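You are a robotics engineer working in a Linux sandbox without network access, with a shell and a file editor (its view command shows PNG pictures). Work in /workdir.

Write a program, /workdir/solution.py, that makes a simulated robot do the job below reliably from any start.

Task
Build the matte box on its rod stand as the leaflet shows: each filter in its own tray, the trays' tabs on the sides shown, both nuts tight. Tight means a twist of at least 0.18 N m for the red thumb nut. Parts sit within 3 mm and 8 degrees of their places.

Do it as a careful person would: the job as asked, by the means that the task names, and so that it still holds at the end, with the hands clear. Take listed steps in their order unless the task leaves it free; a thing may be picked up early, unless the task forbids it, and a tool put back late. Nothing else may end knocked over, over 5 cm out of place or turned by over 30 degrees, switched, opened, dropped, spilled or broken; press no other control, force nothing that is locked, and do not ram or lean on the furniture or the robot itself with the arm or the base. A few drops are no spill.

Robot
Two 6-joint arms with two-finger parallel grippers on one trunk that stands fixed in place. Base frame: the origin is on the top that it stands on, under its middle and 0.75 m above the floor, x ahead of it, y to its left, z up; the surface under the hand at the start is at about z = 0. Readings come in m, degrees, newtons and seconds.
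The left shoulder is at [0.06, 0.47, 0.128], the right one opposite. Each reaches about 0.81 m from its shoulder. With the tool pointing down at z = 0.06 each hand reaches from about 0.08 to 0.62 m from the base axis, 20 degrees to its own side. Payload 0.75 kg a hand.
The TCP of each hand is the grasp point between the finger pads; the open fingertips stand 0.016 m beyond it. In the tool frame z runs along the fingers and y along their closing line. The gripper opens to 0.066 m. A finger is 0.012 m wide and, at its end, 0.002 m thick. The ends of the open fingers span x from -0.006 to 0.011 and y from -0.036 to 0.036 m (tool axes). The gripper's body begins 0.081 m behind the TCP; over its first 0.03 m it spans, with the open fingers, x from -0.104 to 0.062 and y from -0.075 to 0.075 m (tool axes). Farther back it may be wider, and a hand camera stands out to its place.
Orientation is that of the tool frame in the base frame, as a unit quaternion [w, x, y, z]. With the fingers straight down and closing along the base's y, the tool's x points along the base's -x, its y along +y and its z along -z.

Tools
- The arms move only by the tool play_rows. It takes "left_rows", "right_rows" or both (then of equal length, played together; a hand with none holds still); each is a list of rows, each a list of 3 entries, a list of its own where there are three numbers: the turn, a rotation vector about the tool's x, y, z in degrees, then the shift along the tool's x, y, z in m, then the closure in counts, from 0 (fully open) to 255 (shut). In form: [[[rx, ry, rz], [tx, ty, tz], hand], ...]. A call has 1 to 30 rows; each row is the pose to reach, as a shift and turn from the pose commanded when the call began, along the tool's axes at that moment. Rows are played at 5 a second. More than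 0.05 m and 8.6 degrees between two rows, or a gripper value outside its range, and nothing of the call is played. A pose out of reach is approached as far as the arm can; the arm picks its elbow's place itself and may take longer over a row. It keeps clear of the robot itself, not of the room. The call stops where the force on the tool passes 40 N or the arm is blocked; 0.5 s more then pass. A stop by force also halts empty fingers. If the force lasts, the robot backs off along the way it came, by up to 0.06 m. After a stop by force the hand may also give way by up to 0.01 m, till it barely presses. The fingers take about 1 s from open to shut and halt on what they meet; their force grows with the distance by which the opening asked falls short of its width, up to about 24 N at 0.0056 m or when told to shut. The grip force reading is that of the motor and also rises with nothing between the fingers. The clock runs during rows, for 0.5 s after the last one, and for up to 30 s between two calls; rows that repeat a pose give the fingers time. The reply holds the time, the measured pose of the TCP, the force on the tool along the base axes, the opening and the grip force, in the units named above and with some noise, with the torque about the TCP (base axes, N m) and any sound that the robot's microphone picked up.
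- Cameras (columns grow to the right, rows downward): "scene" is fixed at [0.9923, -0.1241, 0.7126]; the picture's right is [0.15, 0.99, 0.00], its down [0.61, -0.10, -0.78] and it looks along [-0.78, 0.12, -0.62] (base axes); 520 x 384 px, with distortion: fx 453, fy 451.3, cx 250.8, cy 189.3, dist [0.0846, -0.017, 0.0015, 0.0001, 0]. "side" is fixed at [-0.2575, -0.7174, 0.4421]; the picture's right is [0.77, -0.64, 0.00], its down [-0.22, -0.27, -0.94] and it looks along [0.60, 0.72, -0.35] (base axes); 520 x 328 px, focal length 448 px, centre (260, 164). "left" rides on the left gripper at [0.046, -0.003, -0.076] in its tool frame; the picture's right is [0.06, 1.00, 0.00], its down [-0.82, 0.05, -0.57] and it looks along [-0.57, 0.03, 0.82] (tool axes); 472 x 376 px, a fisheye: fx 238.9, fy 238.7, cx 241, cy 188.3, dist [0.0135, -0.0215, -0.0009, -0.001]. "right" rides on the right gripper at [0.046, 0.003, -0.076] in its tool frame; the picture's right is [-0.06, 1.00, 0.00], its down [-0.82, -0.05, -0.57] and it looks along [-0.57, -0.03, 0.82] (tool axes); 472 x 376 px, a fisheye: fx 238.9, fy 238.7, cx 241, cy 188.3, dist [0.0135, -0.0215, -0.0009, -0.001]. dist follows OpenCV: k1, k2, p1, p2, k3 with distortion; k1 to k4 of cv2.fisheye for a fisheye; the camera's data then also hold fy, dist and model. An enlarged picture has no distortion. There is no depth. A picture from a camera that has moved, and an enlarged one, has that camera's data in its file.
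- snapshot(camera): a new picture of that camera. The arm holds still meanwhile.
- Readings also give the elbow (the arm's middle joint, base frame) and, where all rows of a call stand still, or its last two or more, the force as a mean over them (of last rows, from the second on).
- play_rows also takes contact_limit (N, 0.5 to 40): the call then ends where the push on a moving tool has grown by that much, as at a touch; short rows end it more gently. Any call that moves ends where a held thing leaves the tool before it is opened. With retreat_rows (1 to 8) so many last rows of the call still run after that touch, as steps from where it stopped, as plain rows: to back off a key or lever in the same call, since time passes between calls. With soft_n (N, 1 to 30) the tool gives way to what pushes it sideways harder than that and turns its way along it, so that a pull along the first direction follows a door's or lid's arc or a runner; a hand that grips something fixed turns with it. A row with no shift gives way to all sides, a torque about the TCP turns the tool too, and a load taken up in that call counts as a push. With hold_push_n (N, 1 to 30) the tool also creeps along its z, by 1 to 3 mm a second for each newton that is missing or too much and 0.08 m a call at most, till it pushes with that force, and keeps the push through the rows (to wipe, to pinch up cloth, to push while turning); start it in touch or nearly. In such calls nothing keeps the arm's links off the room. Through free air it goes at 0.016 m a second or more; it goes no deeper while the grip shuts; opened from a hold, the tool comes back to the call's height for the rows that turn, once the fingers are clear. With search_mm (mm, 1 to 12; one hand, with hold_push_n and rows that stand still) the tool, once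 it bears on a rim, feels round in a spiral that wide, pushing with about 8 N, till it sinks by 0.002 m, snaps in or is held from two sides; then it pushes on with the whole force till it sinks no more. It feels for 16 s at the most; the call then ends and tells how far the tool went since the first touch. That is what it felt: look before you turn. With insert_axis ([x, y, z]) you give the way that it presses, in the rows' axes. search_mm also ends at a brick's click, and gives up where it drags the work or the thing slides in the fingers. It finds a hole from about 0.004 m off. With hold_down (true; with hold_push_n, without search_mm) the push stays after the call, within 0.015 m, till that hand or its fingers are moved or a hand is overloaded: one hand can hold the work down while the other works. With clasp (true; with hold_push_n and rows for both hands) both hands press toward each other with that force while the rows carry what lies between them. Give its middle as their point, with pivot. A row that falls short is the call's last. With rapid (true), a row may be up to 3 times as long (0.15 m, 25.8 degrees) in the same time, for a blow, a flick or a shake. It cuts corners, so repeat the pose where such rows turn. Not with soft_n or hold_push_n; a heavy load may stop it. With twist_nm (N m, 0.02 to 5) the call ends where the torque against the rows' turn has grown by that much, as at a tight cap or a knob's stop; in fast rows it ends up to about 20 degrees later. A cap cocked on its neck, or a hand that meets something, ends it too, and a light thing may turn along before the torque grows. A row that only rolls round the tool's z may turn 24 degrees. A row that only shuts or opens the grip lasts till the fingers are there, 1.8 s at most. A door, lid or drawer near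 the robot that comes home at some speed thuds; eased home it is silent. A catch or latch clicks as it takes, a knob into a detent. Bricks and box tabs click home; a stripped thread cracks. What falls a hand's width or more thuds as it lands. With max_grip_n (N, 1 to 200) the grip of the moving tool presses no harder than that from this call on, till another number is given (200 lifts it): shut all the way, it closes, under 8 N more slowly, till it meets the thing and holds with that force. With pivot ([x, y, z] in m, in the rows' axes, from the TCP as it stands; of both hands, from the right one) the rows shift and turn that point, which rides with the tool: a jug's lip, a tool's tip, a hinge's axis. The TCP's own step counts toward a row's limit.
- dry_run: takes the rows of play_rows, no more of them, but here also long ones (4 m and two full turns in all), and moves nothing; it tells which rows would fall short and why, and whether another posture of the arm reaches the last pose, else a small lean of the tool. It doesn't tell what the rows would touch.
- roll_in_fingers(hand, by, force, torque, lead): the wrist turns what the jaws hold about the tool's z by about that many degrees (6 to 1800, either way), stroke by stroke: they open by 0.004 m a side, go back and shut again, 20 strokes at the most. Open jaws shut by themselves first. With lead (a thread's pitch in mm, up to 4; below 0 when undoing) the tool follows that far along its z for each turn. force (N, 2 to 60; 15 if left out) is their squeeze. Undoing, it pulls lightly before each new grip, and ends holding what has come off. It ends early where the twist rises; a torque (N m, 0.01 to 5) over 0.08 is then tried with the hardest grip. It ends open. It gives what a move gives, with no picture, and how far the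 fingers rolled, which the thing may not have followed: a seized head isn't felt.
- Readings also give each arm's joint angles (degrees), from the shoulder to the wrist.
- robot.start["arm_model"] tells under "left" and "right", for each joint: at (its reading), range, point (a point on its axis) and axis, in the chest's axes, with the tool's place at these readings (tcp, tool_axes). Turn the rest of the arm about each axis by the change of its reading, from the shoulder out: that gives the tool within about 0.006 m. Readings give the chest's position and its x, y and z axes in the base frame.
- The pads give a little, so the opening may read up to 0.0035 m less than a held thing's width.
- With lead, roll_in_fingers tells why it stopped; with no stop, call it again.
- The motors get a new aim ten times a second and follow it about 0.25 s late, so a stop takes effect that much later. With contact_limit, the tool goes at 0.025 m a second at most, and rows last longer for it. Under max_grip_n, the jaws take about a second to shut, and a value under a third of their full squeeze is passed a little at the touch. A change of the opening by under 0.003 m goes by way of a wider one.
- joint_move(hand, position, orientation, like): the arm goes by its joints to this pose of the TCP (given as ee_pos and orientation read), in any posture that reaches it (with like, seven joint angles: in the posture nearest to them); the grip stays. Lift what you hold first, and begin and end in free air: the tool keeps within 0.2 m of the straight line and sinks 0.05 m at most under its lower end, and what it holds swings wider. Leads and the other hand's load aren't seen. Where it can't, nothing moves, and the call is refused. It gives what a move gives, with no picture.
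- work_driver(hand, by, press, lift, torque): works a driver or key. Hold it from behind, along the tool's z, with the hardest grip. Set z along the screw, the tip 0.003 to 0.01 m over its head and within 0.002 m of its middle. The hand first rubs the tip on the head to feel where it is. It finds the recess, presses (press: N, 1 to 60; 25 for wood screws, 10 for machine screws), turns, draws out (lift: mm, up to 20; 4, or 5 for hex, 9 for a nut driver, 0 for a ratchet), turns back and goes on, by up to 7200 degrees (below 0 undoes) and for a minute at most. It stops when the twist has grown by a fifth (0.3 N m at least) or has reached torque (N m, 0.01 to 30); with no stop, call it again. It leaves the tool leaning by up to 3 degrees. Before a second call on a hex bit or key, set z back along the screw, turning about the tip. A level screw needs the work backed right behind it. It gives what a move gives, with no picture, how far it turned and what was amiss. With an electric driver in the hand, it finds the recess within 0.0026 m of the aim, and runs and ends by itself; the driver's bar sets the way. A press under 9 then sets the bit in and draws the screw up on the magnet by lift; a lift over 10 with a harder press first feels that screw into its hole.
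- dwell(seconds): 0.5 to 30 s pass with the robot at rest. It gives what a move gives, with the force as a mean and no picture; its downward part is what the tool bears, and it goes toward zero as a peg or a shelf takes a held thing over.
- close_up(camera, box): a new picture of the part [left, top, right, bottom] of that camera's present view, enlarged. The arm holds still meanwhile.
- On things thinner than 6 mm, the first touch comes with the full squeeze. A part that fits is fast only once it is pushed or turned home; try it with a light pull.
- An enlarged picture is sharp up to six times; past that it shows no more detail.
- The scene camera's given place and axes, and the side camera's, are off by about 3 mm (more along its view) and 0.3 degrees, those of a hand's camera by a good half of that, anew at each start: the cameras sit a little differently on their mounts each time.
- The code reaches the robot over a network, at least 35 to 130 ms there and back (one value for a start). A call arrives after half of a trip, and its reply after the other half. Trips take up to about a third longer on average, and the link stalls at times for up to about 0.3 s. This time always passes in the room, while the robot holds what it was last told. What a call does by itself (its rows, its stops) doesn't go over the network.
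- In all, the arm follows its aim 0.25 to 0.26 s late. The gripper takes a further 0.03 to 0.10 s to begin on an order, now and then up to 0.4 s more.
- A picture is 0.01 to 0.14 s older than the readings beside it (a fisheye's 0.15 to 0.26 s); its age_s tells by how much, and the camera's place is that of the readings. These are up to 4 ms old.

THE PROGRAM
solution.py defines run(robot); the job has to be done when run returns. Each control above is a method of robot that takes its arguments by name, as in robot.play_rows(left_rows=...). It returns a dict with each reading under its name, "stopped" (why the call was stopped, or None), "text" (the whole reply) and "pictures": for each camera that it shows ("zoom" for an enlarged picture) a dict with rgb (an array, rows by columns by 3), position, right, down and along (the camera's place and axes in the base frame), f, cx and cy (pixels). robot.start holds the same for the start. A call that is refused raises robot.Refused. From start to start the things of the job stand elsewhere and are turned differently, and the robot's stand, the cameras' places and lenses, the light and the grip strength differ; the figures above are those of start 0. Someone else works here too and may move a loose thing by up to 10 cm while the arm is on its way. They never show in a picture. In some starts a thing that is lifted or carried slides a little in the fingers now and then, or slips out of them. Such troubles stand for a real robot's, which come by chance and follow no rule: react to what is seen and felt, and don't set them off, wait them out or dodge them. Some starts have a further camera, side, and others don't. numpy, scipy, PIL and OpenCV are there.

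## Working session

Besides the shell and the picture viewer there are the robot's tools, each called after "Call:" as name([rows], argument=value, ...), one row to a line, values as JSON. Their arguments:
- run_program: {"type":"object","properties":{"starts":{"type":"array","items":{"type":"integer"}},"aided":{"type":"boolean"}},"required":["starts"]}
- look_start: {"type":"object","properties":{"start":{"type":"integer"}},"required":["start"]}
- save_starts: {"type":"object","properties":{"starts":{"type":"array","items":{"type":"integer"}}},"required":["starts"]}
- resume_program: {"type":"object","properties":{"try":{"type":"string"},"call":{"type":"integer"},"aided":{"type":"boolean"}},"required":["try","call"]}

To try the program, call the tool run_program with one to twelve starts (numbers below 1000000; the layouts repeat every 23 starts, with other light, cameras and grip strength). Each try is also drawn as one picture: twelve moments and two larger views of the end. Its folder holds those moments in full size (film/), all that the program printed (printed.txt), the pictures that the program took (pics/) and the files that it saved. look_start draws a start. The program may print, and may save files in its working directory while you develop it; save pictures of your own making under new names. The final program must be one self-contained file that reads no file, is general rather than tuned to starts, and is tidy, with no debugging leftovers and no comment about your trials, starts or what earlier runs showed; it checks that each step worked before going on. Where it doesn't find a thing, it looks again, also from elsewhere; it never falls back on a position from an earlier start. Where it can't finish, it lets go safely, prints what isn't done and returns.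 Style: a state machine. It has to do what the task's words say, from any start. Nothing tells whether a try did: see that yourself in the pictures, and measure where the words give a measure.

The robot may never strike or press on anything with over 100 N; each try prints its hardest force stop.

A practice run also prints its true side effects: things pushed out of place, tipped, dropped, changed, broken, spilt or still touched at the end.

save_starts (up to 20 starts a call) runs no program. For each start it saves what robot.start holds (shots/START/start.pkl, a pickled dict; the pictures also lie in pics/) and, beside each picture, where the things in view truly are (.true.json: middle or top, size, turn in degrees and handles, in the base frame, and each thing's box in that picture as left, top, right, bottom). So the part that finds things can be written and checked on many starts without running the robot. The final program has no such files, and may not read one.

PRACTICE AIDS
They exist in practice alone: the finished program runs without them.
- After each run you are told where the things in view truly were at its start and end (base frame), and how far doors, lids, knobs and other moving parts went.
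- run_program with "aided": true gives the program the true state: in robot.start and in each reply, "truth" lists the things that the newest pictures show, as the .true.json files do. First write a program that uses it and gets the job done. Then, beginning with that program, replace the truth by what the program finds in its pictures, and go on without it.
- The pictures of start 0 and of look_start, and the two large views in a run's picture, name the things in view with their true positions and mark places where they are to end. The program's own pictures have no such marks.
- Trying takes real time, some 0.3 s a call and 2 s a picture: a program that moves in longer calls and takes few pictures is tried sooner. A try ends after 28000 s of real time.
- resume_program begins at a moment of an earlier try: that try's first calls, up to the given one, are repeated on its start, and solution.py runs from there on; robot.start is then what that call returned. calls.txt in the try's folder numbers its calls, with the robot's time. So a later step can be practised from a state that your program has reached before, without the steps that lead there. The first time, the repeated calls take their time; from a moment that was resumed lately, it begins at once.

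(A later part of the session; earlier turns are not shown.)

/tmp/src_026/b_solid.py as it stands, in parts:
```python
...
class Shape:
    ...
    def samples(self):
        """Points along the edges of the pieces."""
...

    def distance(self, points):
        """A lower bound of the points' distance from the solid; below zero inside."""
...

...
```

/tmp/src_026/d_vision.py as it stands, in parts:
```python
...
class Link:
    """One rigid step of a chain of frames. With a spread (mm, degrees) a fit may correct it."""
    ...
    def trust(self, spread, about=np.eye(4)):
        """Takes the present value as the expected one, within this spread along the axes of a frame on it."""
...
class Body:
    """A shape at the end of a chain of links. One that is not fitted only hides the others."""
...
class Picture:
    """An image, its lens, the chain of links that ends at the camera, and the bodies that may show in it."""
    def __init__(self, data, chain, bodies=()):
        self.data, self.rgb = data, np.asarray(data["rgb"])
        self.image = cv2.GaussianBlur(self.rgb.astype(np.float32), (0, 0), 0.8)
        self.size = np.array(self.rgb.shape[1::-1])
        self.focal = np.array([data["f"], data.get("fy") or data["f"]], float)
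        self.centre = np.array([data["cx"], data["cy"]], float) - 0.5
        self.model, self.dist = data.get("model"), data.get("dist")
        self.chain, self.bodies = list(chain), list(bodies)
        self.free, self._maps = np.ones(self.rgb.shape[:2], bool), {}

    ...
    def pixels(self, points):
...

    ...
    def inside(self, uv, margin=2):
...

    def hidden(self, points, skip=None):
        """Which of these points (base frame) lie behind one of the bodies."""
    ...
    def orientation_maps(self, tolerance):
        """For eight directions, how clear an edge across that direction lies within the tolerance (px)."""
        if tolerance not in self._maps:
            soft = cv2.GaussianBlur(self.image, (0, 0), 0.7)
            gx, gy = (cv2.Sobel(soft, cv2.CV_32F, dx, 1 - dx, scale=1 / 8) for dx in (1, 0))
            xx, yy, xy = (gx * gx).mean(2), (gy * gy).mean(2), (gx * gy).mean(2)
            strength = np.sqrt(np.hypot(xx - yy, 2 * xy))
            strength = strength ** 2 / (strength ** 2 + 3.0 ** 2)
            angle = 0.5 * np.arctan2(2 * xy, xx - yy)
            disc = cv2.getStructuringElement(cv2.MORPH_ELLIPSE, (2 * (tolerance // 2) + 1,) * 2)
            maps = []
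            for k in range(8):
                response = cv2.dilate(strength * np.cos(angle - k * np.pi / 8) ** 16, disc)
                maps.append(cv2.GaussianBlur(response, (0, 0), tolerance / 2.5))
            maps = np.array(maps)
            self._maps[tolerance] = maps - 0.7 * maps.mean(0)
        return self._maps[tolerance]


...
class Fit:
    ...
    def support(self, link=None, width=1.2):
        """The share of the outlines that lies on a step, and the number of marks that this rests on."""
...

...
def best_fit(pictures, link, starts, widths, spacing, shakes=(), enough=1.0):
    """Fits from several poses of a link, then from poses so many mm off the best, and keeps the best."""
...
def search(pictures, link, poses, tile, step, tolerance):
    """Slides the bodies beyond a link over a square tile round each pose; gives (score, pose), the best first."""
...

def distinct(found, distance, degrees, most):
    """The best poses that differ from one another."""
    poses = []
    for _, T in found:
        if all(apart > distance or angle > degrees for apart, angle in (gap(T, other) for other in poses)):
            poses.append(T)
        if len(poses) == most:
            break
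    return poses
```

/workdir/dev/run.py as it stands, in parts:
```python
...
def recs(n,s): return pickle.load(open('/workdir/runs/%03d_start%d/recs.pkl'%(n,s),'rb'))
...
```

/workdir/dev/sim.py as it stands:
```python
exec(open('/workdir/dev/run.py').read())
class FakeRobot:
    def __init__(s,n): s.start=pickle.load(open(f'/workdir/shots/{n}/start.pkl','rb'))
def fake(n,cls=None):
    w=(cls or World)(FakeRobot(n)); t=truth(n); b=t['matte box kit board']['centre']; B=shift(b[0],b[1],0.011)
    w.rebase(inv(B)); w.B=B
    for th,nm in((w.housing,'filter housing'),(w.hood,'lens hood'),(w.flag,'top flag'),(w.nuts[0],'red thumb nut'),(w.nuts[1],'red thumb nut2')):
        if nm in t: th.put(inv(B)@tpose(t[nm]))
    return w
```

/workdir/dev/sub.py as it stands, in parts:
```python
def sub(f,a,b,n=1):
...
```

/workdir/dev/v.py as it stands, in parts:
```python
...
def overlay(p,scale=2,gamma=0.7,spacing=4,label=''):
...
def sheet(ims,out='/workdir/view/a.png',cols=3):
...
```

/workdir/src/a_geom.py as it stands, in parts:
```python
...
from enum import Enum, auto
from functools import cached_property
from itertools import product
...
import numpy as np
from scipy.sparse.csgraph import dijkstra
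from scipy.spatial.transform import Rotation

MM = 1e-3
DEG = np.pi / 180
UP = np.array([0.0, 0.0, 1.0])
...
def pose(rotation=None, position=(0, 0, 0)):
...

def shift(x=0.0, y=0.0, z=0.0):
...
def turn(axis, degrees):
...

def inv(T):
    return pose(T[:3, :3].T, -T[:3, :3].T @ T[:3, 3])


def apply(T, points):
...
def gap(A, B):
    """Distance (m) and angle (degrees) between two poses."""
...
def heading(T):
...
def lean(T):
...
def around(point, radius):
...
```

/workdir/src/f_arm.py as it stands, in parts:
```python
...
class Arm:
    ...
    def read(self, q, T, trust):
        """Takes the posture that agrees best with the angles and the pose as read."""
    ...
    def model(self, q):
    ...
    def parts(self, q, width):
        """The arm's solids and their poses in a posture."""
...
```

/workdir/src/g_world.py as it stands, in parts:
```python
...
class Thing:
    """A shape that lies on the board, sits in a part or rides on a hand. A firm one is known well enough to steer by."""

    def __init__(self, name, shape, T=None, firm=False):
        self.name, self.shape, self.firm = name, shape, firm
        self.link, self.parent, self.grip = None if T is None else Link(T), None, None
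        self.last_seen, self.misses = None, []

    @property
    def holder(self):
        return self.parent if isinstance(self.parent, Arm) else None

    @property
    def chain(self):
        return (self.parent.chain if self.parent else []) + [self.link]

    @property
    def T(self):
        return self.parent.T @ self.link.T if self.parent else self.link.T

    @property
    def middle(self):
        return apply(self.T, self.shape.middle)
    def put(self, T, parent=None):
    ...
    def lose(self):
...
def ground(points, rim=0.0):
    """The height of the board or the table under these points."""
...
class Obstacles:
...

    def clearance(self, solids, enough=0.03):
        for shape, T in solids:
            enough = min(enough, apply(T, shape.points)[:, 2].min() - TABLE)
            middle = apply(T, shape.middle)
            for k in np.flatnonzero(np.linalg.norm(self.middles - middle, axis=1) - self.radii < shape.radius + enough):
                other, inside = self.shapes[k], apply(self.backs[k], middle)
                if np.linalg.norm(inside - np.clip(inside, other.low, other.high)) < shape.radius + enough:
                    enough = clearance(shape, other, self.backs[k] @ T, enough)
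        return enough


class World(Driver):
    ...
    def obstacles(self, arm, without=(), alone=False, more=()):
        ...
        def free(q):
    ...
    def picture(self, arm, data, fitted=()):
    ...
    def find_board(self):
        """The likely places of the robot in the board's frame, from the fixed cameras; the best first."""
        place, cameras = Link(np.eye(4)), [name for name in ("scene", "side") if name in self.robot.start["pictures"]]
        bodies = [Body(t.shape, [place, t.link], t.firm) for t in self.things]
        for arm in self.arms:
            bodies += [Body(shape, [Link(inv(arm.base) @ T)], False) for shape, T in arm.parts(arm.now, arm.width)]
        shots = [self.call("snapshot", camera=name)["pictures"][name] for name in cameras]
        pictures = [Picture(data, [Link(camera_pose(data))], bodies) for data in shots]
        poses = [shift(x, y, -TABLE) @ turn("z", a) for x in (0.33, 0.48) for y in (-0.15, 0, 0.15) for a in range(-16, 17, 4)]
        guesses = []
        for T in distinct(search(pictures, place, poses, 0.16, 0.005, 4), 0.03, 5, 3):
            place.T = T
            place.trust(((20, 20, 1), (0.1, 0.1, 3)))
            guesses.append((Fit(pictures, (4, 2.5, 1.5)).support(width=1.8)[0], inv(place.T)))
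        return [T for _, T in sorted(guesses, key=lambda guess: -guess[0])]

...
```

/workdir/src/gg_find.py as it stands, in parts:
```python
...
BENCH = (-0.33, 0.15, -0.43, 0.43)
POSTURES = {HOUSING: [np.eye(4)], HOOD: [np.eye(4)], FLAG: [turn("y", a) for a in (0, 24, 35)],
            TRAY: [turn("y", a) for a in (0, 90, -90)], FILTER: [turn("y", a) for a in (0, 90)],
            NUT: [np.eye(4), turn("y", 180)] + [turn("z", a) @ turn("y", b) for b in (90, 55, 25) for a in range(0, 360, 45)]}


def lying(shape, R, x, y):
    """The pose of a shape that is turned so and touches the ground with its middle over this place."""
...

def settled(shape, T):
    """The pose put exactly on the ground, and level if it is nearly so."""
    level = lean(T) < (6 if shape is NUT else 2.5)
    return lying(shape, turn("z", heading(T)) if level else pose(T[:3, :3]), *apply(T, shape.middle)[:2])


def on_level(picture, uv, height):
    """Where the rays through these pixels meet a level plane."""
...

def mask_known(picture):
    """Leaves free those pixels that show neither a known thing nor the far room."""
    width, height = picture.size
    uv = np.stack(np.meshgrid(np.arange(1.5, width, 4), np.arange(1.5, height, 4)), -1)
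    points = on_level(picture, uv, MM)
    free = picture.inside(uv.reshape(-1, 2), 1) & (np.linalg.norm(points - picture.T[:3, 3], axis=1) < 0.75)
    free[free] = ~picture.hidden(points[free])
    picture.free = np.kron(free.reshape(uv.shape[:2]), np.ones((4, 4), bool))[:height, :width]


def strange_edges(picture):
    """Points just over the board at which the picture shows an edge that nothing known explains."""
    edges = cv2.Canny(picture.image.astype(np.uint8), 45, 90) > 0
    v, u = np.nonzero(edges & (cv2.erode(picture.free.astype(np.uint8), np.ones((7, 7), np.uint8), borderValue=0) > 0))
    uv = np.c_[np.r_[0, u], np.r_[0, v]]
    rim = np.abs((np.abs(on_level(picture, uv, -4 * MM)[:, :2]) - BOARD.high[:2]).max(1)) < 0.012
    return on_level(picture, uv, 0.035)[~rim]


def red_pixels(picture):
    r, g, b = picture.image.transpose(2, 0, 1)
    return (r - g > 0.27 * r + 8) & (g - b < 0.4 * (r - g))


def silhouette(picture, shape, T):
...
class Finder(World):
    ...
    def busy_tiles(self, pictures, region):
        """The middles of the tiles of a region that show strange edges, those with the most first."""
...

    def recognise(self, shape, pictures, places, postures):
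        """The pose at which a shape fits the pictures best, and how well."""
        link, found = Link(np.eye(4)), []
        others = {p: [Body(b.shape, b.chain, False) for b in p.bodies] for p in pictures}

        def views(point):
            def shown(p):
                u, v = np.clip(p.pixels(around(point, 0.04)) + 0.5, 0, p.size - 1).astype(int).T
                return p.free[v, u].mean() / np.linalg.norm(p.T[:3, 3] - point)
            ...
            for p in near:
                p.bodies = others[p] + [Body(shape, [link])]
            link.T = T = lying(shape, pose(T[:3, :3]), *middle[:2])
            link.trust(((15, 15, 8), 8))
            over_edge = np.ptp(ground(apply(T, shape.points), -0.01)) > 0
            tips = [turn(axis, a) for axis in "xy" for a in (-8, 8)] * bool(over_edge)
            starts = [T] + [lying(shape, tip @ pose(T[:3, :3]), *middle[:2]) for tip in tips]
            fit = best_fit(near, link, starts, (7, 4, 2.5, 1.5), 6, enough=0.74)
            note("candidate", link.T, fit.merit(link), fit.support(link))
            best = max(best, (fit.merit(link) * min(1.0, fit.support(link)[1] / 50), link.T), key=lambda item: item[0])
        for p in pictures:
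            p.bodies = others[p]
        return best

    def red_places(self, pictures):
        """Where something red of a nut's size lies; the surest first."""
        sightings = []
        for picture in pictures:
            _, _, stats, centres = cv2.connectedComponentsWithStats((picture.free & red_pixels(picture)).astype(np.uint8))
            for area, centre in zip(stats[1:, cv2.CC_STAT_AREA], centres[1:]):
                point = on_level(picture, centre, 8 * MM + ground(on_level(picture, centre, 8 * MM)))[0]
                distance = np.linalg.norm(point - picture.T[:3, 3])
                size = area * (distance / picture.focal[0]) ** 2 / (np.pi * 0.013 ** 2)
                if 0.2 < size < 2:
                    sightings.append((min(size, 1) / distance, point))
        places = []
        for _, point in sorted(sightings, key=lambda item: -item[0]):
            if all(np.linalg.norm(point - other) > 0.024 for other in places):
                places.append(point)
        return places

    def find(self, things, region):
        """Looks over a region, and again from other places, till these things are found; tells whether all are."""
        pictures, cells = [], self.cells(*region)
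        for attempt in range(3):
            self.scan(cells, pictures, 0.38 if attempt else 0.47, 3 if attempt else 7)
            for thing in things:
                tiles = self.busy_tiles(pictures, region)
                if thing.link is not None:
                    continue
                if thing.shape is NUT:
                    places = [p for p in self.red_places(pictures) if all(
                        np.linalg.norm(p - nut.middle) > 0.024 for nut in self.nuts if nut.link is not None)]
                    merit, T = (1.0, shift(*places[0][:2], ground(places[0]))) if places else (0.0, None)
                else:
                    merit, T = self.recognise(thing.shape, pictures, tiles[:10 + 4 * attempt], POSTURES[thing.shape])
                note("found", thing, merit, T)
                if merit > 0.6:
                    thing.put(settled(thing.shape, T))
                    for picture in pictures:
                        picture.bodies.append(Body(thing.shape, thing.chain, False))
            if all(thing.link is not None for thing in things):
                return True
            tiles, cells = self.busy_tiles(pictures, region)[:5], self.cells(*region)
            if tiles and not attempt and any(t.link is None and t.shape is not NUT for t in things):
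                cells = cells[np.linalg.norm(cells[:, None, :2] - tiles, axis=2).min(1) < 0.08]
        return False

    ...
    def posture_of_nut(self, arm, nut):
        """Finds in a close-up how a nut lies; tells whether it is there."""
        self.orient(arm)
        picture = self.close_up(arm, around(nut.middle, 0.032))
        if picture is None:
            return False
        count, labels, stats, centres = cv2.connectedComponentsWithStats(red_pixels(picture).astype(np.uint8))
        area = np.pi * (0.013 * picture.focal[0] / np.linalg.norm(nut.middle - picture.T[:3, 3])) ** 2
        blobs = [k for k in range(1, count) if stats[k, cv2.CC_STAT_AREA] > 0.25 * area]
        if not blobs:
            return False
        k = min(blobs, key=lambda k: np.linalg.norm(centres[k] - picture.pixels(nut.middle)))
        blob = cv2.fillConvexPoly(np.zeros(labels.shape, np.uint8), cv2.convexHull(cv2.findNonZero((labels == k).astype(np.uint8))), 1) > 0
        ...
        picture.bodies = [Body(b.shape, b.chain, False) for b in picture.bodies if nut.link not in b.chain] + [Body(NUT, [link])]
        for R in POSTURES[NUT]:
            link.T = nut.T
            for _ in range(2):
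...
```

View /workdir/view/a.png

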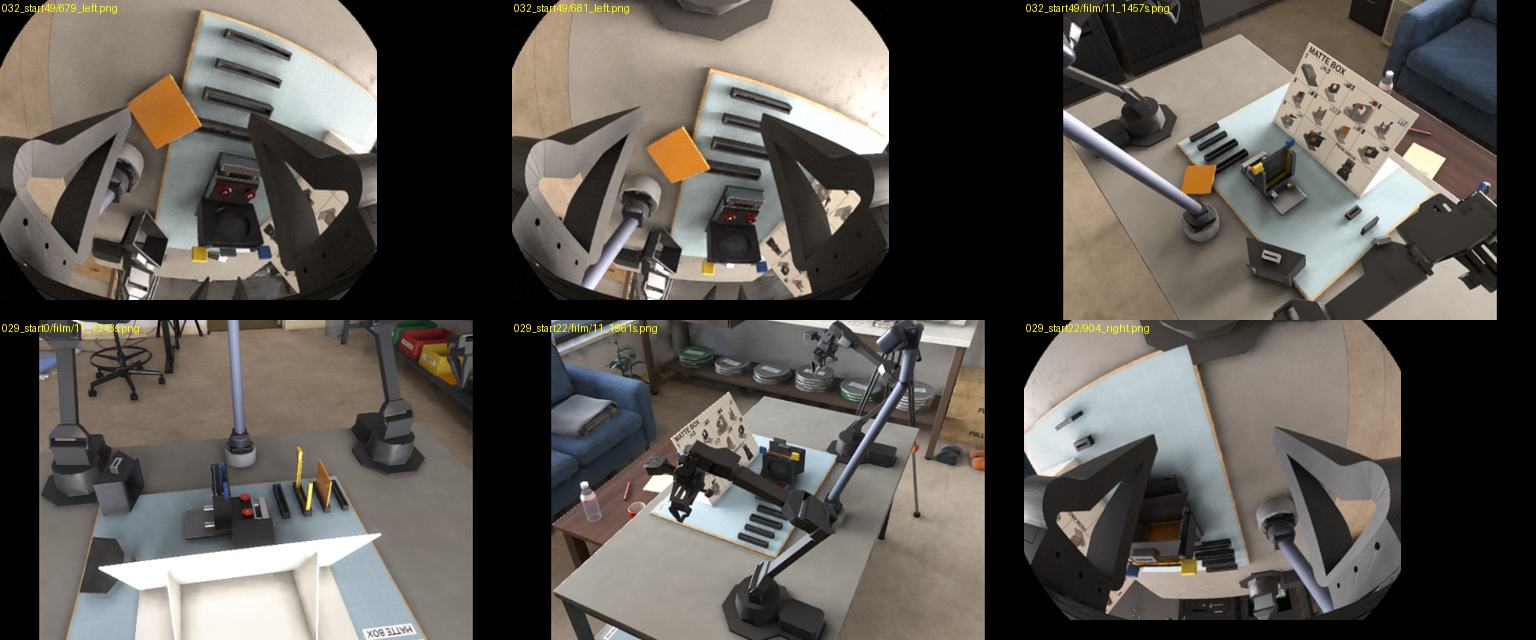

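```bash
cd /workdir; cp -r src /tmp/src_before_recovery; mkdir -p old; cp -r src old/src_2200; cat dev/sub.py; cat > dev/t1.py <<'EOF'
exec(open('/workdir/dev/sim.py').read())
from scipy.spatial import ConvexHull
def resting(shape,tip=12):
    points, turns = shape.points - shape.samples.mean(0), []
    tips = [np.eye(4)] + [turn(axis, a) for axis in "xy" for a in (-tip, tip)]
    for down in np.unique(ConvexHull(points).equations[:, :3].round(4), axis=0):
        R = pose(Rotation.align_vectors([-UP], [down])[0].as_matrix())
        if np.argmax([apply(t @ R, points)[:, 2].min() for t in tips]) == 0: turns.append(R)
    return sorted(turns, key=lean)
for n,s in (('housing',HOUSING),('hood',HOOD),('flag',FLAG),('tray',TRAY),('filter',FILTER),('nut',NUT)):
    g=np.array(list(product(*[np.arange(a+0.5*MM,b,1.3*MM) for a,b in zip(s.low,s.high)]))); ins=np.concatenate([s.distance(c)<0 for c in np.array_split(g,50)])
    print(n,'mean',(s.samples.mean(0)/MM).round(1),'vol',(g[ins].mean(0)/MM).round(1))
    for tip in (4,12): print('  ',tip,[(int(round(lean(R))),R[2,:3].round(2).tolist()) for R in resting(s,tip)][:12])
EOF
python3 dev/t1.py; grep -A12 "left the tool" runs/029_start0/log.txt | tail -8 | cut -c1-170;  grep "found grey" runs/029_start0/log.txt; grep "found flag" runs/029_start22/log.txt
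```

```text
def sub(f,a,b,n=1):
    f='/workdir/src/'+f if '/' not in f else f
    s=open(f).read(); assert a in s,(f,a); open(f,'w').write(s.replace(a,b) if n==0 else s.replace(a,b,n))
housing mean [25.1 -0.  45.2] vol [12.5 -1.7 35.5]
   4 [(0, [0.0, 0.0, 1.0]), (90, [0.0, 1.0, 0.0]), (90, [-0.0, -1.0, 0.0]), (90, [-1.0, 0.0, 0.0]), (90, [0.27, 0.96, 0.0]), (90, [0.27, -0.96, 0.0]), (120, [0.87, 0.0, -0.5]), (180, [-0.0, 0.0, -1.0])]
   12 [(0, [0.0, 0.0, 1.0]), (90, [0.0, 1.0, 0.0]), (90, [-0.0, -1.0, 0.0]), (90, [-1.0, 0.0, 0.0]), (90, [0.27, 0.96, 0.0]), (90, [0.27, -0.96, 0.0]), (120, [0.87, 0.0, -0.5]), (180, [-0.0, 0.0, -1.0])]
hood mean [-7.5  0.  61.4] vol [ 2.8 -0.  52.6]
   4 [(0, [0.0, 0.0, 1.0]), (90, [1.0, 0.0, 0.0]), (90, [0.33, 0.95, 0.0]), (90, [0.33, -0.95, 0.0]), (90, [-1.0, 0.0, 0.0]), (146, [-0.56, 0.0, -0.83])]
   12 [(0, [0.0, 0.0, 1.0]), (90, [1.0, 0.0, 0.0]), (90, [0.33, 0.95, 0.0]), (90, [0.33, -0.95, 0.0]), (90, [-1.0, 0.0, 0.0]), (146, [-0.56, 0.0, -0.83])]
flag mean [-5.9 -0.  30.5] vol [-9.3 -0.3 31.8]
   4 [(30, [-0.5, 0.0, 0.87]), (67, [0.69, 0.62, 0.39]), (67, [0.69, -0.62, 0.39]), (90, [1.0, 0.0, 0.0]), (90, [0.79, 0.61, -0.0]), (90, [0.79, -0.61, -0.0]), (175, [0.09, 0.0, -1.0])]
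   12 [(30, [-0.5, 0.0, 0.87]), (67, [0.69, 0.62, 0.39]), (67, [0.69, -0.62, 0.39]), (90, [1.0, 0.0, 0.0]), (90, [0.79, 0.61, -0.0]), (90, [0.79, -0.61, -0.0]), (175, [0.09, 0.0, -1.0])]
tray mean [ 0.   5.8 53. ] vol [ 0.  15.3 60.4]
   4 [(0, [0.0, 0.0, 1.0]), (78, [-0.0, -0.98, 0.21]), (90, [1.0, 0.0, 0.0]), (90, [0.0, 1.0, 0.0]), (90, [-1.0, 0.0, 0.0]), (167, [0.0, 0.22, -0.98])]
   12 [(90, [1.0, 0.0, 0.0]), (90, [-1.0, 0.0, 0.0])]
filter mean [ 0. -0. 50.] vol [-0.2 -0.1 49.9]
   4 [(0, [0.0, 0.0, 1.0]), (90, [1.0, 0.0, 0.0]), (90, [0.0, 1.0, 0.0]), (90, [-0.0, -1.0, 0.0]), (90, [-1.0, 0.0, 0.0]), (180, [-0.0, 0.0, -1.0])]
   12 [(90, [1.0, 0.0, 0.0]), (90, [-1.0, 0.0, 0.0])]
nut mean [-0.  -0.   6.6] vol [-0.  -0.   7.6]
   4 [(0, [0.0, 0.0, 1.0]), (62, [0.7, 0.54, 0.47]), (62, [0.7, -0.54, 0.47]), (62, [0.54, 0.7, 0.47]), (62, [0.54, -0.7, 0.47]), (62, [-0.54, 0.7, 0.47]), (62, [-0.54, -0.7, 0.47]), (62, [-0.7, 0.54, 0.47]), (62, [-0.7, -0.54, 0.47]), (62, [0.81, 0.34, 0.47]), (62, [0.81, -0.34, 0.47]), (62, [0.34, 0.81, 0.47])]
   12 [(0, [0.0, 0.0, 1.0]), (62, [0.7, 0.54, 0.47]), (62, [0.7, -0.54, 0.47]), (62, [0.54, 0.7, 0.47]), (62, [0.54, -0.7, 0.47]), (62, [-0.54, 0.7, 0.47]), (62, [-0.54, -0.7, 0.47]), (62, [-0.7, 0.54, 0.47]), (62, [-0.7, -0.54, 0.47]), (62, [0.81, 0.34, 0.47]), (62, [0.81, -0.34, 0.47]), (62, [0.34, 0.81, 0.47])]
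   scan #593 left pic 136 (0.6, 269)
   found grey filter 0.38 (25.6 54.6 2.6 h-178 l62.9) TRUE-BELIEF [ 1.7 -7.4 -0.4] yaw 178.0 tilt 90
   scan #595 left pic 137 (0.67, 519)
   scan #597 left pic 138 (0.64, 198)
   found grey filter 0.58 (24.6 49.9 -0.1 h-178 l62.2) TRUE-BELIEF [ 2.3 -3.4  1.8] yaw 178.0 tilt 90
   scan #599 right pic 139 (0.71, 429)
   scan #601 right pic 140 (0.68, 475)
   scan #604 left pic 141 (0.71, 528)
   found grey filter 0.38 (25.6 54.6 2.6 h-178 l62.9) TRUE-BELIEF [ 1.7 -7.4 -0.4] yaw 178.0 tilt 90
   found grey filter 0.58 (24.6 49.9 -0.1 h-178 l62.2) TRUE-BELIEF [ 2.3 -3.4  1.8] yaw 178.0 tilt 90
   found grey filter 0.55 (60.9 150.5 3.5 h-176 l96.9) TRUE-BELIEF [-28.3 -95.3  27.5] yaw 178.0 tilt 90
   found grey filter 0.67 (21.2 49.6 6.8 h178 l73.8) TRUE-BELIEF [ 9.2 -5.3  4.3] yaw 178.0 tilt 90
   found flag 0.81 (10.6 -270.4 -3.2 h-89 l0.9) TRUE-BELIEF [-0.3 -1.3  3.2] yaw -90.0 tilt 0
   found flag 0.49 (-81.5 -100.9 -14.2 h107 l10.0) TRUE-BELIEF [ 5.3  8.7 15.5] yaw 104.0 tilt 168
   found flag 0.53 (-92.5 -102.1 -3.0 h106 l5.1) TRUE-BELIEF [12.1 11.5  4.1] yaw 104.0 tilt 168
   found flag 0.57 (-81.2 -88.9 -15.1 h103 l1.8) TRUE-BELIEF [ 2.3  0.7 16.2] yaw 104.0 tilt 168
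   found flag 0.47 (-11.7 -128.5 -8.2 h1 l13.6) TRUE-BELIEF [-72.8  40.7   9.9] yaw 104.0 tilt 168
   found flag 0.53 (-85.8 -96.0 -3.8 h107 l2.2) TRUE-BELIEF [5.9 6.9 4.9] yaw 104.0 tilt 168
   found flag 0.54 (-80.1 -98.2 -19.1 h104 l8.2) TRUE-BELIEF [ 0.8  5.8 20.4] yaw 104.0 tilt 168
   found flag 0.46 (-124.4 -114.4 -8.2 h74 l9.2) TRUE-BELIEF [41.7 26.6  9.5] yaw 104.0 tilt 168
   found flag 0.5 (-94.1 -109.9 3.0 h109 l4.2) TRUE-BELIEF [16.8 20.8 -1.9] yaw 104.0 tilt 168
   found flag 0.59 (-82.9 -95.4 -7.7 h107 l3.1) TRUE-BELIEF [3.6 5.2 8.8] yaw 104.0 tilt 168
   found flag 0.49 (-8.5 -130.7 -11.6 h0 l8.1) TRUE-BELIEF [-73.9  41.9  12.9] yaw 104.0 tilt 168
   found flag 0.62 (-84.8 -93.7 -6.2 h107 l2.2) TRUE-BELIEF [4.9 5.  7.2] yaw 104.0 tilt 168
   found flag 0.4 (-150.6 -95.0 1.2 h45 l12.3) TRUE-BELIEF [66.5  5.2  0.4] yaw 104.0 tilt 168
   found flag 0.56 (-79.9 -95.2 -25.3 h105 l8.9) TRUE-BELIEF [ 0.6  2.5 26.6] yaw 104.0 tilt 168
   found flag 0.55 (-79.6 -96.1 -17.5 h105 l8.6) TRUE-BELIEF [ 2.5  4.  18.8] yaw 104.0 tilt 168
   found flag 0.49 (-8.2 -129.7 -12.2 h1 l8.9) TRUE-BELIEF [-74.5  41.1  13.6] yaw 104.0 tilt 168
   found flag 0.54 (-84.6 -94.1 -7.6 h107 l2.4) TRUE-BELIEF [4.6 5.  8.6] yaw 104.0 tilt 168
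   found flag 0.54 (-78.5 -100.7 -18.4 h103 l11.8) TRUE-BELIEF [-0.   6.8 19.9] yaw 104.0 tilt 168
   found flag 0.38 (-87.8 -107.6 -16.1 h103 l21.5) TRUE-BELIEF [ 7.7  9.8 18.8] yaw 104.0 tilt 168
   found flag 0.5 (-79.6 -96.8 -26.1 h106 l11.0) TRUE-BELIEF [ 0.5  3.3 27.5] yaw 104.0 tilt 168
   found flag 0.52 (-90.2 -101.0 -6.2 h107 l4.4) TRUE-BELIEF [10.5 10.3  7.3] yaw 104.0 tilt 168
   found flag 0.47 (-17.0 -152.2 -1.2 h-1 l7.6) TRUE-BELIEF [-65.1  62.5   2.4] yaw 104.0 tilt 168
   found flag 0.6 (-83.6 -94.3 -9.3 h107 l1.7) TRUE-BELIEF [ 4.3  4.6 10.4] yaw 104.0 tilt 168
   found flag 0.56 (-82.5 -95.2 -11.9 h107 l2.4) TRUE-BELIEF [ 3.2  5.2 13. ] yaw 104.0 tilt 168
```

```bash
cd /workdir
cat > /tmp/e1.py <<'EOF'
import sys; sys.path.insert(0,'/workdir/dev')
from sub import sub
sub('a_geom.py','from functools import cached_property','from functools import cache, cached_property')
sub('a_geom.py','from scipy.sparse.csgraph import dijkstra\n','from scipy.sparse.csgraph import dijkstra\nfrom scipy.spatial import ConvexHull\n')
sub('a_geom.py','''def inv(T):''','''def swing_onto(a, b):
    """The least turn that takes one direction to another."""
    return pose(Rotation.align_vectors([b], [a])[0].as_matrix())


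def about(point, R):
    return shift(*point) @ R @ shift(*-np.asarray(point))


def inv(T):''')
f='gg_find.py'
sub(f,'''POSTURES = {HOUSING: [np.eye(4)], HOOD: [np.eye(4)], FLAG: [turn("y", a) for a in (0, 24, 35)],
            TRAY: [turn("y", a) for a in (0, 90, -90)], FILTER: [turn("y", a) for a in (0, 90)],
            NUT: [np.eye(4), turn("y", 180)] + [turn("z", a) @ turn("y", b) for b in (90, 55, 25) for a in range(0, 360, 45)]}
''','''FLAG_POSTURES = [turn("y", a) for a in (24, 35)]
NUT_POSTURES = [np.eye(4), turn("y", 180)] + [turn("z", a) @ turn("y", b) for b in (90, 55, 25) for a in range(0, 360, 45)]
ASKEW = [turn("y", b) @ turn("z", a) for b in range(22, 180, 22) for a in np.arange(0, 359, 360 / round(12 * np.sin(b * DEG)))]


@cache
def resting(shape):
    """The turns in which a shape lies steady on level ground, the most upright first."""
    points = shape.points - shape.samples.mean(0)
    tips = [np.eye(4)] + [turn(axis, a) for axis in "xy" for a in (-12, 12)]
    turns = [swing_onto(down, -UP) for down in np.unique(ConvexHull(points).equations[:, :3].round(4), axis=0)]
    return sorted((R for R in turns if np.argmax([apply(tip @ R, points)[:, 2].min() for tip in tips]) == 0), key=lean)
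''')
sub(f,'''def settled(shape, T):
    """The pose put exactly on the ground, and level if it is nearly so."""
    level = lean(T) < (6 if shape is NUT else 2.5)
    return lying(shape, turn("z", heading(T)) if level else pose(T[:3, :3]), *apply(T, shape.middle)[:2])
''','''def settled(shape, T, within=np.inf):
    """The pose put exactly on the ground if it is that near, and on a face if it nearly lies on one."""
    R = pose(T[:3, :3])
    for face in [np.eye(4)] + resting(shape) * (shape not in (NUT, FLAG)):
        up = R[:3, :3] @ face[2, :3]
        if up[2] > np.cos((6 if shape is NUT else 2.5) * DEG):
            R = swing_onto(up, UP) @ R
    level = lying(shape, R, *apply(T, shape.middle)[:2])
    return level if abs(apply(level, shape.middle)[2] - apply(T, shape.middle)[2]) < within else T
''')
sub(f,'for R in POSTURES[NUT]:','for R in NUT_POSTURES:')
EOF
python3 /tmp/e1.py; grep -n "about" src/*.py | grep -v '"""' | cut -c1-150; cat dev/v.py | head -60; head -20 dev/cal2.py
```

```text
src/a_geom.py:54:def about(point, R):
src/d_vision.py:10:    def trust(self, spread, about=np.eye(4)):
src/d_vision.py:16:            root = adjoint(inv(about)) / spread[:, None]
src/i_skills.py:51:            about = inv(link.T) @ shift(*PINCH)
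src/i_skills.py:54:            about = pose(link.T[:3, :3].T, thing.shape.middle)
src/i_skills.py:56:        link.trust(spread, about)
src/i_skills.py:61:        starts = [link.T, *guesses] + [link.T @ about @ nudge @ inv(about) for nudge in nudges]
import glob,json,pickle,os,sys
for f in sorted(glob.glob('/workdir/src/*.py')): exec(compile(open(f).read(),f,'exec'))
from PIL import Image
np.set_printoptions(precision=3,suppress=True,linewidth=180)
def load(f):
    d=json.load(open(f[:-4]+'.json')); d['rgb']=np.array(Image.open(f).convert('RGB')); return d
def rundir(n): return glob.glob('/workdir/runs/%03d_*'%n)[0]
def pic(n,k): return load(glob.glob(rundir(n)+'/pics/%03d_*.png'%k)[0])
def overlay(p,scale=2,gamma=0.7,spacing=4,label=''):
    im=(255*(p.rgb/255.)**gamma).astype(np.uint8); im=cv2.resize(im,None,fx=scale,fy=scale,interpolation=cv2.INTER_CUBIC)
    for m in marks_of([p],spacing):
        m.scan(4); off,sure=m.match(1.2)
        for (u,v),o,s,ol in zip(m.origin,off,sure,m.outline):
            col=(0,255,0) if abs(o)<1.2 and s>0.25 else (255,0,0) if ol else (255,0,255)
            cv2.circle(im,(int(((u+.5)*scale-.5)*16),int(((v+.5)*scale-.5)*16)),8 if scale<1.5 else 14,col,-1,cv2.LINE_AA,4)
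    if label: cv2.putText(im,label,(3,12),cv2.FONT_HERSHEY_SIMPLEX,0.42,(255,255,0),1,cv2.LINE_AA)
    return im
def sheet(ims,out='/workdir/view/a.png',cols=3):
    W=max(i.shape[1] for i in ims);H=max(i.shape[0] for i in ims); cols=min(cols,len(ims))
    o=np.zeros((H*((len(ims)+cols-1)//cols),W*cols,3),np.uint8)
    for k,i in enumerate(ims): o[(k//cols)*H:(k//cols)*H+i.shape[0],(k%cols)*W:(k%cols)*W+i.shape[1]]=i
    Image.fromarray(o).save(out)
def truth(start):
    seen={}
    for f in glob.glob(f'/workdir/shots/{start%23}/pics/*.true.json'):
        for t in json.load(open(f))['things']: seen[(t['name'],tuple(t['centre']))]=t
    out={}
    for (n,c),t in sorted(seen.items()): out[n if n not in out else n+'2']=t
    return out
def tpose(t): return shift(*t['centre'])@turn('z',t['yaw'])@shift(0,0,-t['size'][2]/2)
exec(open('/workdir/dev/v.py').read())
def shapecal(pics,builder,p,fixed=(),widths=(6,4,3,2,1.5,1,1),sig=2.0,spacing=5,quiet=False):
    """pics: Pictures whose bodies carry .key ; builder(p)-> {key:Shape}"""
    names=[k for k in p if k not in fixed]; p=dict(p); p0=dict(p)
    def put(shapes):
        for q in pics:
            for b in q.bodies:
                if getattr(b,'key',None) in shapes: b.shape=shapes[b.key]
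    for width in widths:
        shapes=builder(p); put(shapes)
        pert=[builder({**p,n:p[n]+0.01}) for n in names]
        def ends(sh,src):
            A=[];B=[]
            for k,i,j,s0,s1 in src:
                if k<0: a,b=np.array(sh.lines[int(i)])*MM
                else: a,b=sh.pieces[int(k)].points[[int(i),int(j)]]
                A.append(a+s0*(b-a));B.append(a+s1*(b-a))
            return np.array(A),np.array(B)
        D={}
        for key,sh in shapes.items():
```

```bash
cd /workdir; sed -i 's/^def about(point, R):/def pivoted(point, R):/' src/a_geom.py; cat > /tmp/e2.py <<'EOF'
import sys; sys.path.insert(0,'/workdir/dev')
from sub import sub
f='gg_find.py'
s=open('/workdir/src/'+f).read()
a=s.index('    def recognise('); b=s.index('    def red_places(')
s=s[:a]+'''    def recognise(self, shape, pictures, searches, fallen):
        """The pose at which a shape fits the pictures best, and how well. A search is a place and the turns to try there."""
        link, found = Link(np.eye(4)), []
        others = {p: [Body(b.shape, b.chain, False) for b in p.bodies] for p in pictures}

        def views(point):
            def shown(p):
                u, v = np.clip(p.pixels(around(point, 0.04)) + 0.5, 0, p.size - 1).astype(int).T
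                return p.free[v, u].mean() / np.linalg.norm(p.T[:3, 3] - point)
            return [p for p in sorted(pictures, key=shown)[-3:] if shown(p) > 0.5]

        for (x, y), postures in searches:
            near = views(np.array([x, y, shape.middle[2]]))
            for p in near:
                p.bodies = [Body(shape, [link])]
            poses = [lying(shape, turn("z", a) @ R, x, y) for R in postures for a in range(0, 360, 12)]
            found += search(near, link, poses, 0.1, 0.005, 6)[:12 + 30 * fallen]
        best = (0.0, None)
        for T in distinct(sorted(found, key=lambda item: -item[0]), shape, 0.02, 5 + 7 * fallen):
            middle = apply(T, shape.middle)
            near = views(middle)
            for p in near:
                p.bodies = others[p] + [Body(shape, [link])]
            link.T = T = lying(shape, pose(T[:3, :3]), *middle[:2])
            link.trust(((15, 15, 8 + 10 * fallen), 8 + 6 * fallen), pose(T[:3, :3].T, shape.middle))
            over_edge = np.ptp(ground(apply(T, shape.points), -0.01)) > 0
            tips = [turn(axis, a) for axis in "xy" for a in (-9, 9)] * bool(over_edge or fallen)
            starts = [T] + [lying(shape, tip @ pose(T[:3, :3]), *middle[:2]) for tip in tips] + [shift(0, 0, 0.02) @ T] * fallen
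            fit = best_fit(near, link, starts, (7, 4, 2.5, 1.5), 6, enough=0.74 + 0.1 * fallen)
            merit = fit.merit(link) * min(1.0, fit.support(link)[1] / 50)
            note("candidate", link.T, merit, fit.support(link))
            if (ground(apply(link.T, shape.points), -0.005) - apply(link.T, shape.points)[:, 2]).max() < 0.015:
                best = max(best, (merit, link.T), key=lambda item: item[0])
        for p in pictures:
            p.bodies = others[p]
        return best

'''+s[b:]
open('/workdir/src/'+f,'w').write(s)
sub(f,'''                    merit, T = self.recognise(thing.shape, pictures, tiles[:10 + 4 * attempt], POSTURES[thing.shape])
                note("found", thing, merit, T)
                if merit > 0.6:
                    thing.put(settled(thing.shape, T))
''','''                    postures = [np.eye(4)] + FLAG_POSTURES * (thing.shape is FLAG) + resting(thing.shape) * thing.strayed
                    searches = [(tile, postures + ASKEW * (thing.strayed and k < 3)) for k, tile in enumerate(tiles[:10 + 4 * attempt])]
                    merit, T = self.recognise(thing.shape, pictures, searches, thing.strayed)
                note("found", thing, merit, T)
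                if merit > 0.6:
                    thing.put(settled(thing.shape, T, 0.004 if thing.strayed else np.inf))
''')
sub('d_vision.py','''def distinct(found, distance, degrees, most):
    """The best poses that differ from one another."""
    poses = []
    for _, T in found:
        if all(apart > distance or angle > degrees for apart, angle in (gap(T, other) for other in poses)):
            poses.append(T)
''','''def distinct(found, shape, distance, most):
    """The best poses of a shape at which it is that far from where it is at the others."""
    poses = []
    for _, T in found:
        if all(cdist(apply(T, shape.points), apply(other, shape.points)).min(1).max() > distance for other in poses):
            poses.append(T)
''')
sub('a_geom.py','from scipy.spatial import ConvexHull\n','from scipy.spatial import ConvexHull\nfrom scipy.spatial.distance import cdist\n')
sub('g_world.py','0.16, 0.005, 4), 0.03, 5, 3)','0.16, 0.005, 4), BOARD, 0.045, 3)')
sub('g_world.py','''    @property
    def chain(self):
        return (self.parent''','''    @property
    def strayed(self):
        return self.last_seen is not None

    @property
    def chain(self):
        return (self.parent''')
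EOF
python3 /tmp/e2.py; cat > dev/t_lost.py <<'EOF'
exec(open('/workdir/dev/sim.py').read())
def note(*a):
    if a[0]=='candidate' and V: print('    cand',(apply(a[1],SH.middle)/MM).round(0),'up',a[1][2,:3].round(2),'%.2f'%a[2],a[3])
V=len(sys.argv)>5
n,s,name,ks=int(sys.argv[1]),int(sys.argv[2]),sys.argv[3],eval(sys.argv[4])
w=fake(s%23,Hands); sh=recs(n,s)['shots']; thing=[t for t in w.everything if t.name==name][0]; SH=thing.shape
for t in w.everything:
    if t.name!='rack' and t.name in sh[ks[0]]['things']: t.put(sh[ks[0]]['things'][t.name][1])
thing.put(np.eye(4)); thing.lose(); pics=[]
for k in ks:
    d=sh[k]; arm=getattr(w,d['arm']); arm.base,arm.offsets=d['base'],d['offsets']
    B=[Body(t.shape,t.chain,t.firm) for t in w.things]+[Body(shape,[Link(d['tool']@inv(arm.model(d['q']))@T)],False) for shape,T in arm.parts(d['q'],d['width'])]+[Body(shape,[Link(T)],False) for shape,T in w.trunk]
    pics.append(Picture(d['data'],[Link(d['tool'],(1.5,.3)),Link(d['mount'])],B))
c=eval(sys.argv[5]) if V else None
t0=time.time(); tiles=w.busy_tiles(pics,(c[0]-.17,c[0]+.17,c[1]-.17,c[1]+.17) if c else BENCH); print('tiles',np.round(tiles[:6],2).tolist())
postures=[np.eye(4)]+resting(SH)
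m,T=w.recognise(SH,pics,[(t,postures+ASKEW*(k<3)) for k,t in enumerate(tiles[:10])],True)
print('best %.2f'%m,(apply(T,SH.middle)/MM).round(1),T[2,:3].round(2),'%.0f s'%(time.time()-t0),len(ASKEW))
for p in pics: p.bodies=[Body(b.shape,b.chain,False) for b in p.bodies]+[Body(SH,[Link(T)])]
sheet([overlay(p,1.3) for p in pics],cols=2 if len(pics)<5 else 3)
EOF
python3 dev/t_lost.py 29 0 "grey filter" "[135,136]" "(-0.06,0.06)"; grep -n "distinct" src/*.py
```

```text
tiles [[-0.01, 0.11], [-0.01, 0.02], [0.09, 0.2]]
    cand [ 14. -13.  59.] up [ 0.64  0.69 -0.34] 0.32 (np.float64(0.8260869565217391), 23)
    cand [ 38. 161.  65.] up [0.43 0.08 0.9 ] 0.56 (np.float64(0.9459459459459459), 37)
    cand [ 34. 158.  73.] up [-0.43 -0.83 -0.36] 0.54 (np.float64(0.8333333333333334), 36)
    cand [101. 225.  52.] up [ 0.28  0.23 -0.93] 0.44 (np.float64(0.8333333333333334), 36)
    cand [ 71. 226.  57.] up [ 0.29  0.61 -0.74] 0.37 (np.float64(0.8709677419354839), 31)
    cand [ 63. 227.  59.] up [-0.31  0.88  0.36] 0.33 (np.float64(0.7931034482758621), 29)
    cand [ 10. -17.  63.] up [0.65 0.65 0.4 ] 0.18 (np.float64(1.0), 11)
    cand [128. 198.  62.] up [0.19 0.86 0.46] 0.35 (np.float64(0.8620689655172413), 29)
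    cand [ 37. 215.  35.] up [-0.34  0.18  0.92] 0.36 (np.float64(0.5833333333333334), 36)
    cand [120. 203.  88.] up [-0.14 -0.78 -0.61] 0.20 (np.float64(0.875), 16)
    cand [ 94. 206.  56.] up [ 0.17 -0.97 -0.15] 0.41 (np.float64(0.78125), 32)
    cand [107. 207.  64.] up [-0.12  0.52 -0.85] 0.17 (np.float64(0.8823529411764706), 17)
best 0.56 [ 38.2 160.8  64.7] [0.43 0.08 0.9 ] 10 s 61
src/d_vision.py:365:def distinct(found, shape, distance, most):
src/g_world.py:310:        for T in distinct(search(pictures, place, poses, 0.16, 0.005, 4), BOARD, 0.045, 3):
src/gg_find.py:146:        for T in distinct(sorted(found, key=lambda item: -item[0]), shape, 0.02, 5 + 7 * fallen):
```

View /workdir/view/a.png

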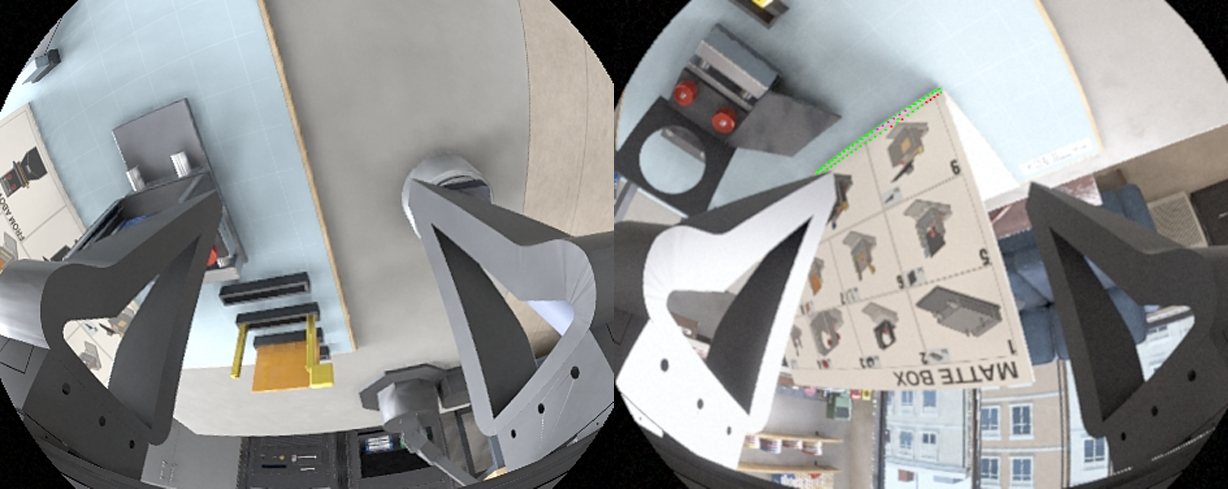

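```bash
cd /workdir; cat > /tmp/e3.py <<'EOF'
import sys; sys.path.insert(0,'/workdir/dev')
from sub import sub
f='gg_find.py'
s=open('/workdir/src/'+f).read()
a=s.index('def mask_known('); b=s.index('def red_pixels(')
s=s[:a]+'''def mask_known(picture):
    """Leaves free those pixels that show neither a known thing nor the far room, and strange those clear of any known edge."""
    width, height = picture.size
    uv = np.stack(np.meshgrid(np.arange(1, width, 3), np.arange(1, height, 3)), -1)
    points = on_level(picture, uv, MM)
    free = picture.inside(uv.reshape(-1, 2), 1) & (np.linalg.norm(points - picture.T[:3, 3], axis=1) < 0.75)
    free[free] = ~picture.hidden(points[free])
    rim = np.ptp([ground(on_level(picture, uv, level), more) for level, more in product((0, TABLE), (-0.004, 0.002))], axis=0) > 0
    picture.free, rim = (np.kron(mask.reshape(uv.shape[:2]), np.ones((3, 3), bool))[:height, :width] for mask in (free, rim))
    picture.strange = (cv2.erode(picture.free.astype(np.uint8), np.ones((7, 7), np.uint8), borderValue=0) > 0) & ~rim
    picture.maps.clear()


def strange_edges(picture):
    """Points just over the board at which the picture shows an edge that nothing known explains."""
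    v, u = np.nonzero((cv2.Canny(picture.image.astype(np.uint8), 45, 90) > 0) & picture.strange)
    return on_level(picture, np.c_[np.r_[0, u], np.r_[0, v]], 0.035)


'''+s[b:]
open('/workdir/src/'+f,'w').write(s)
sub('d_vision.py','self.free, self._maps = np.ones(self.rgb.shape[:2], bool), {}','self.free = self.strange = np.ones(self.rgb.shape[:2], bool)\n        self.maps = {}')
sub('d_vision.py','self._maps','self.maps',0)
sub('d_vision.py','strength = strength ** 2 / (strength ** 2 + 3.0 ** 2)','strength = self.strange * strength ** 2 / (strength ** 2 + 3.0 ** 2)')
sub(f,'''            merit = fit.merit(link) * min(1.0, fit.support(link)[1] / 50)
            note("candidate", link.T, merit, fit.support(link))
            if (ground(apply(link.T, shape.points), -0.005) - apply(link.T, shape.points)[:, 2]).max() < 0.015:
                best = max(best, (merit, link.T), key=lambda item: item[0])
''','''            merit = fit.merit(link) * min(1.0, fit.support(link)[1] / 50)
            if fallen:
                area = sum((silhouette(p, shape, link.T) & p.strange).sum() * (np.linalg.norm(p.T[:3, 3] - middle) / p.focal[0]) ** 2 for p in near)
                merit *= min(1.0, area / 0.002) * self.could_lie(shape, link.T)
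            note("candidate", link.T, merit, fit.support(link))
            best = max(best, (merit, link.T), key=lambda item: item[0])
''')
sub(f,'''    def recognise(''','''    def could_lie(self, shape, T):
        """Whether a shape in this pose sinks into nothing, and either lies on the ground or leans on something."""
        others = self.obstacles(self.left, [self.board], alone=True)
        points = apply(T, shape.samples)
        height, room = (points[:, 2] - ground(points, -0.005)).min(), others.clearance([(shape, shift(0, 0, -TABLE) @ T)] * 0 + [(shape, T)])
        steady = max(R[2, :3] @ T[2, :3] for R in resting(shape)) > np.cos(15 * DEG) and height < 0.012
        return height > -0.015 and room > -0.012 and (steady or room < 0.012)

    def recognise(''')
EOF
python3 /tmp/e3.py; sed -n '/^class Obstacles/,/^class World/p' src/g_world.py | head -5 >/dev/null; python3 - <<'EOF'
import sys; sys.path.insert(0,'/workdir/dev')
from sub import sub
sub('g_world.py','''    def clearance(self, solids, enough=0.03):
        for shape, T in solids:
            enough = min(enough, apply(T, shape.points)[:, 2].min() - TABLE)
''','''    def clearance(self, solids, enough=0.03, floor=TABLE):
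        for shape, T in solids:
            enough = min(enough, apply(T, shape.points)[:, 2].min() - floor)
''')
sub('gg_find.py','others.clearance([(shape, shift(0, 0, -TABLE) @ T)] * 0 + [(shape, T)])','others.clearance([(shape, T)], floor=-1)')
EOF
python3 dev/t_lost.py 29 0 "grey filter" "[135,136]" "(-0.06,0.06)"; python3 dev/t_lost.py 32 49 "orange filter" "[198,199]" "(-0.2,0.15)"; cp view/a.png view/b.png;  python3 dev/t_lost.py 29 22 "flag" "[232,233]" "(-0.08,-0.1)"; python3 mont.py view/a.png 1 0.8 view/a.png view/b.png
```

```text
Traceback (most recent call last):
  File "/workdir/dev/t_lost.py", line 15, in <module>
    t0=time.time(); tiles=w.busy_tiles(pics,(c[0]-.17,c[0]+.17,c[1]-.17,c[1]+.17) if c else BENCH); print('tiles',np.round(tiles[:6],2).tolist())
                          ~~~~~~~~~~~~^^^^^^^^^^^^^^^^^^^^^^^^^^^^^^^^^^^^^^^^^^^^^^^^^^^^^^^^^^^^
  File "/workdir/src/gg_find.py", line 122, in busy_tiles
    points = strange_edges(picture)
  File "/workdir/src/gg_find.py", line 59, in strange_edges
    v, u = np.nonzero((cv2.Canny(picture.image.astype(np.uint8), 45, 90) > 0) & picture.strange)
                      ~~~~~~~~~~~~~~~~~~~~~~~~~~~~~~~~~~~~~~~~~~~~~~~~~~~~~~~~^~~~~~~~~~~~~~~~~
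ValueError: operands could not be broadcast together with shapes (376,472) (375,471) 
Traceback (most recent call last):
  File "/workdir/dev/t_lost.py", line 15, in <module>
    t0=time.time(); tiles=w.busy_tiles(pics,(c[0]-.17,c[0]+.17,c[1]-.17,c[1]+.17) if c else BENCH); print('tiles',np.round(tiles[:6],2).tolist())
                          ~~~~~~~~~~~~^^^^^^^^^^^^^^^^^^^^^^^^^^^^^^^^^^^^^^^^^^^^^^^^^^^^^^^^^^^^
  File "/workdir/src/gg_find.py", line 122, in busy_tiles
    points = strange_edges(picture)
  File "/workdir/src/gg_find.py", line 59, in strange_edges
    v, u = np.nonzero((cv2.Canny(picture.image.astype(np.uint8), 45, 90) > 0) & picture.strange)
                      ~~~~~~~~~~~~~~~~~~~~~~~~~~~~~~~~~~~~~~~~~~~~~~~~~~~~~~~~^~~~~~~~~~~~~~~~~
ValueError: operands could not be broadcast together with shapes (376,472) (375,471) 
Traceback (most recent call last):
  File "/workdir/dev/t_lost.py", line 15, in <module>
    t0=time.time(); tiles=w.busy_tiles(pics,(c[0]-.17,c[0]+.17,c[1]-.17,c[1]+.17) if c else BENCH); print('tiles',np.round(tiles[:6],2).tolist())
                          ~~~~~~~~~~~~^^^^^^^^^^^^^^^^^^^^^^^^^^^^^^^^^^^^^^^^^^^^^^^^^^^^^^^^^^^^
  File "/workdir/src/gg_find.py", line 122, in busy_tiles
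    points = strange_edges(picture)
  File "/workdir/src/gg_find.py", line 59, in strange_edges
    v, u = np.nonzero((cv2.Canny(picture.image.astype(np.uint8), 45, 90) > 0) & picture.strange)
                      ~~~~~~~~~~~~~~~~~~~~~~~~~~~~~~~~~~~~~~~~~~~~~~~~~~~~~~~~^~~~~~~~~~~~~~~~~
ValueError: operands could not be broadcast together with shapes (376,472) (375,471) 
```

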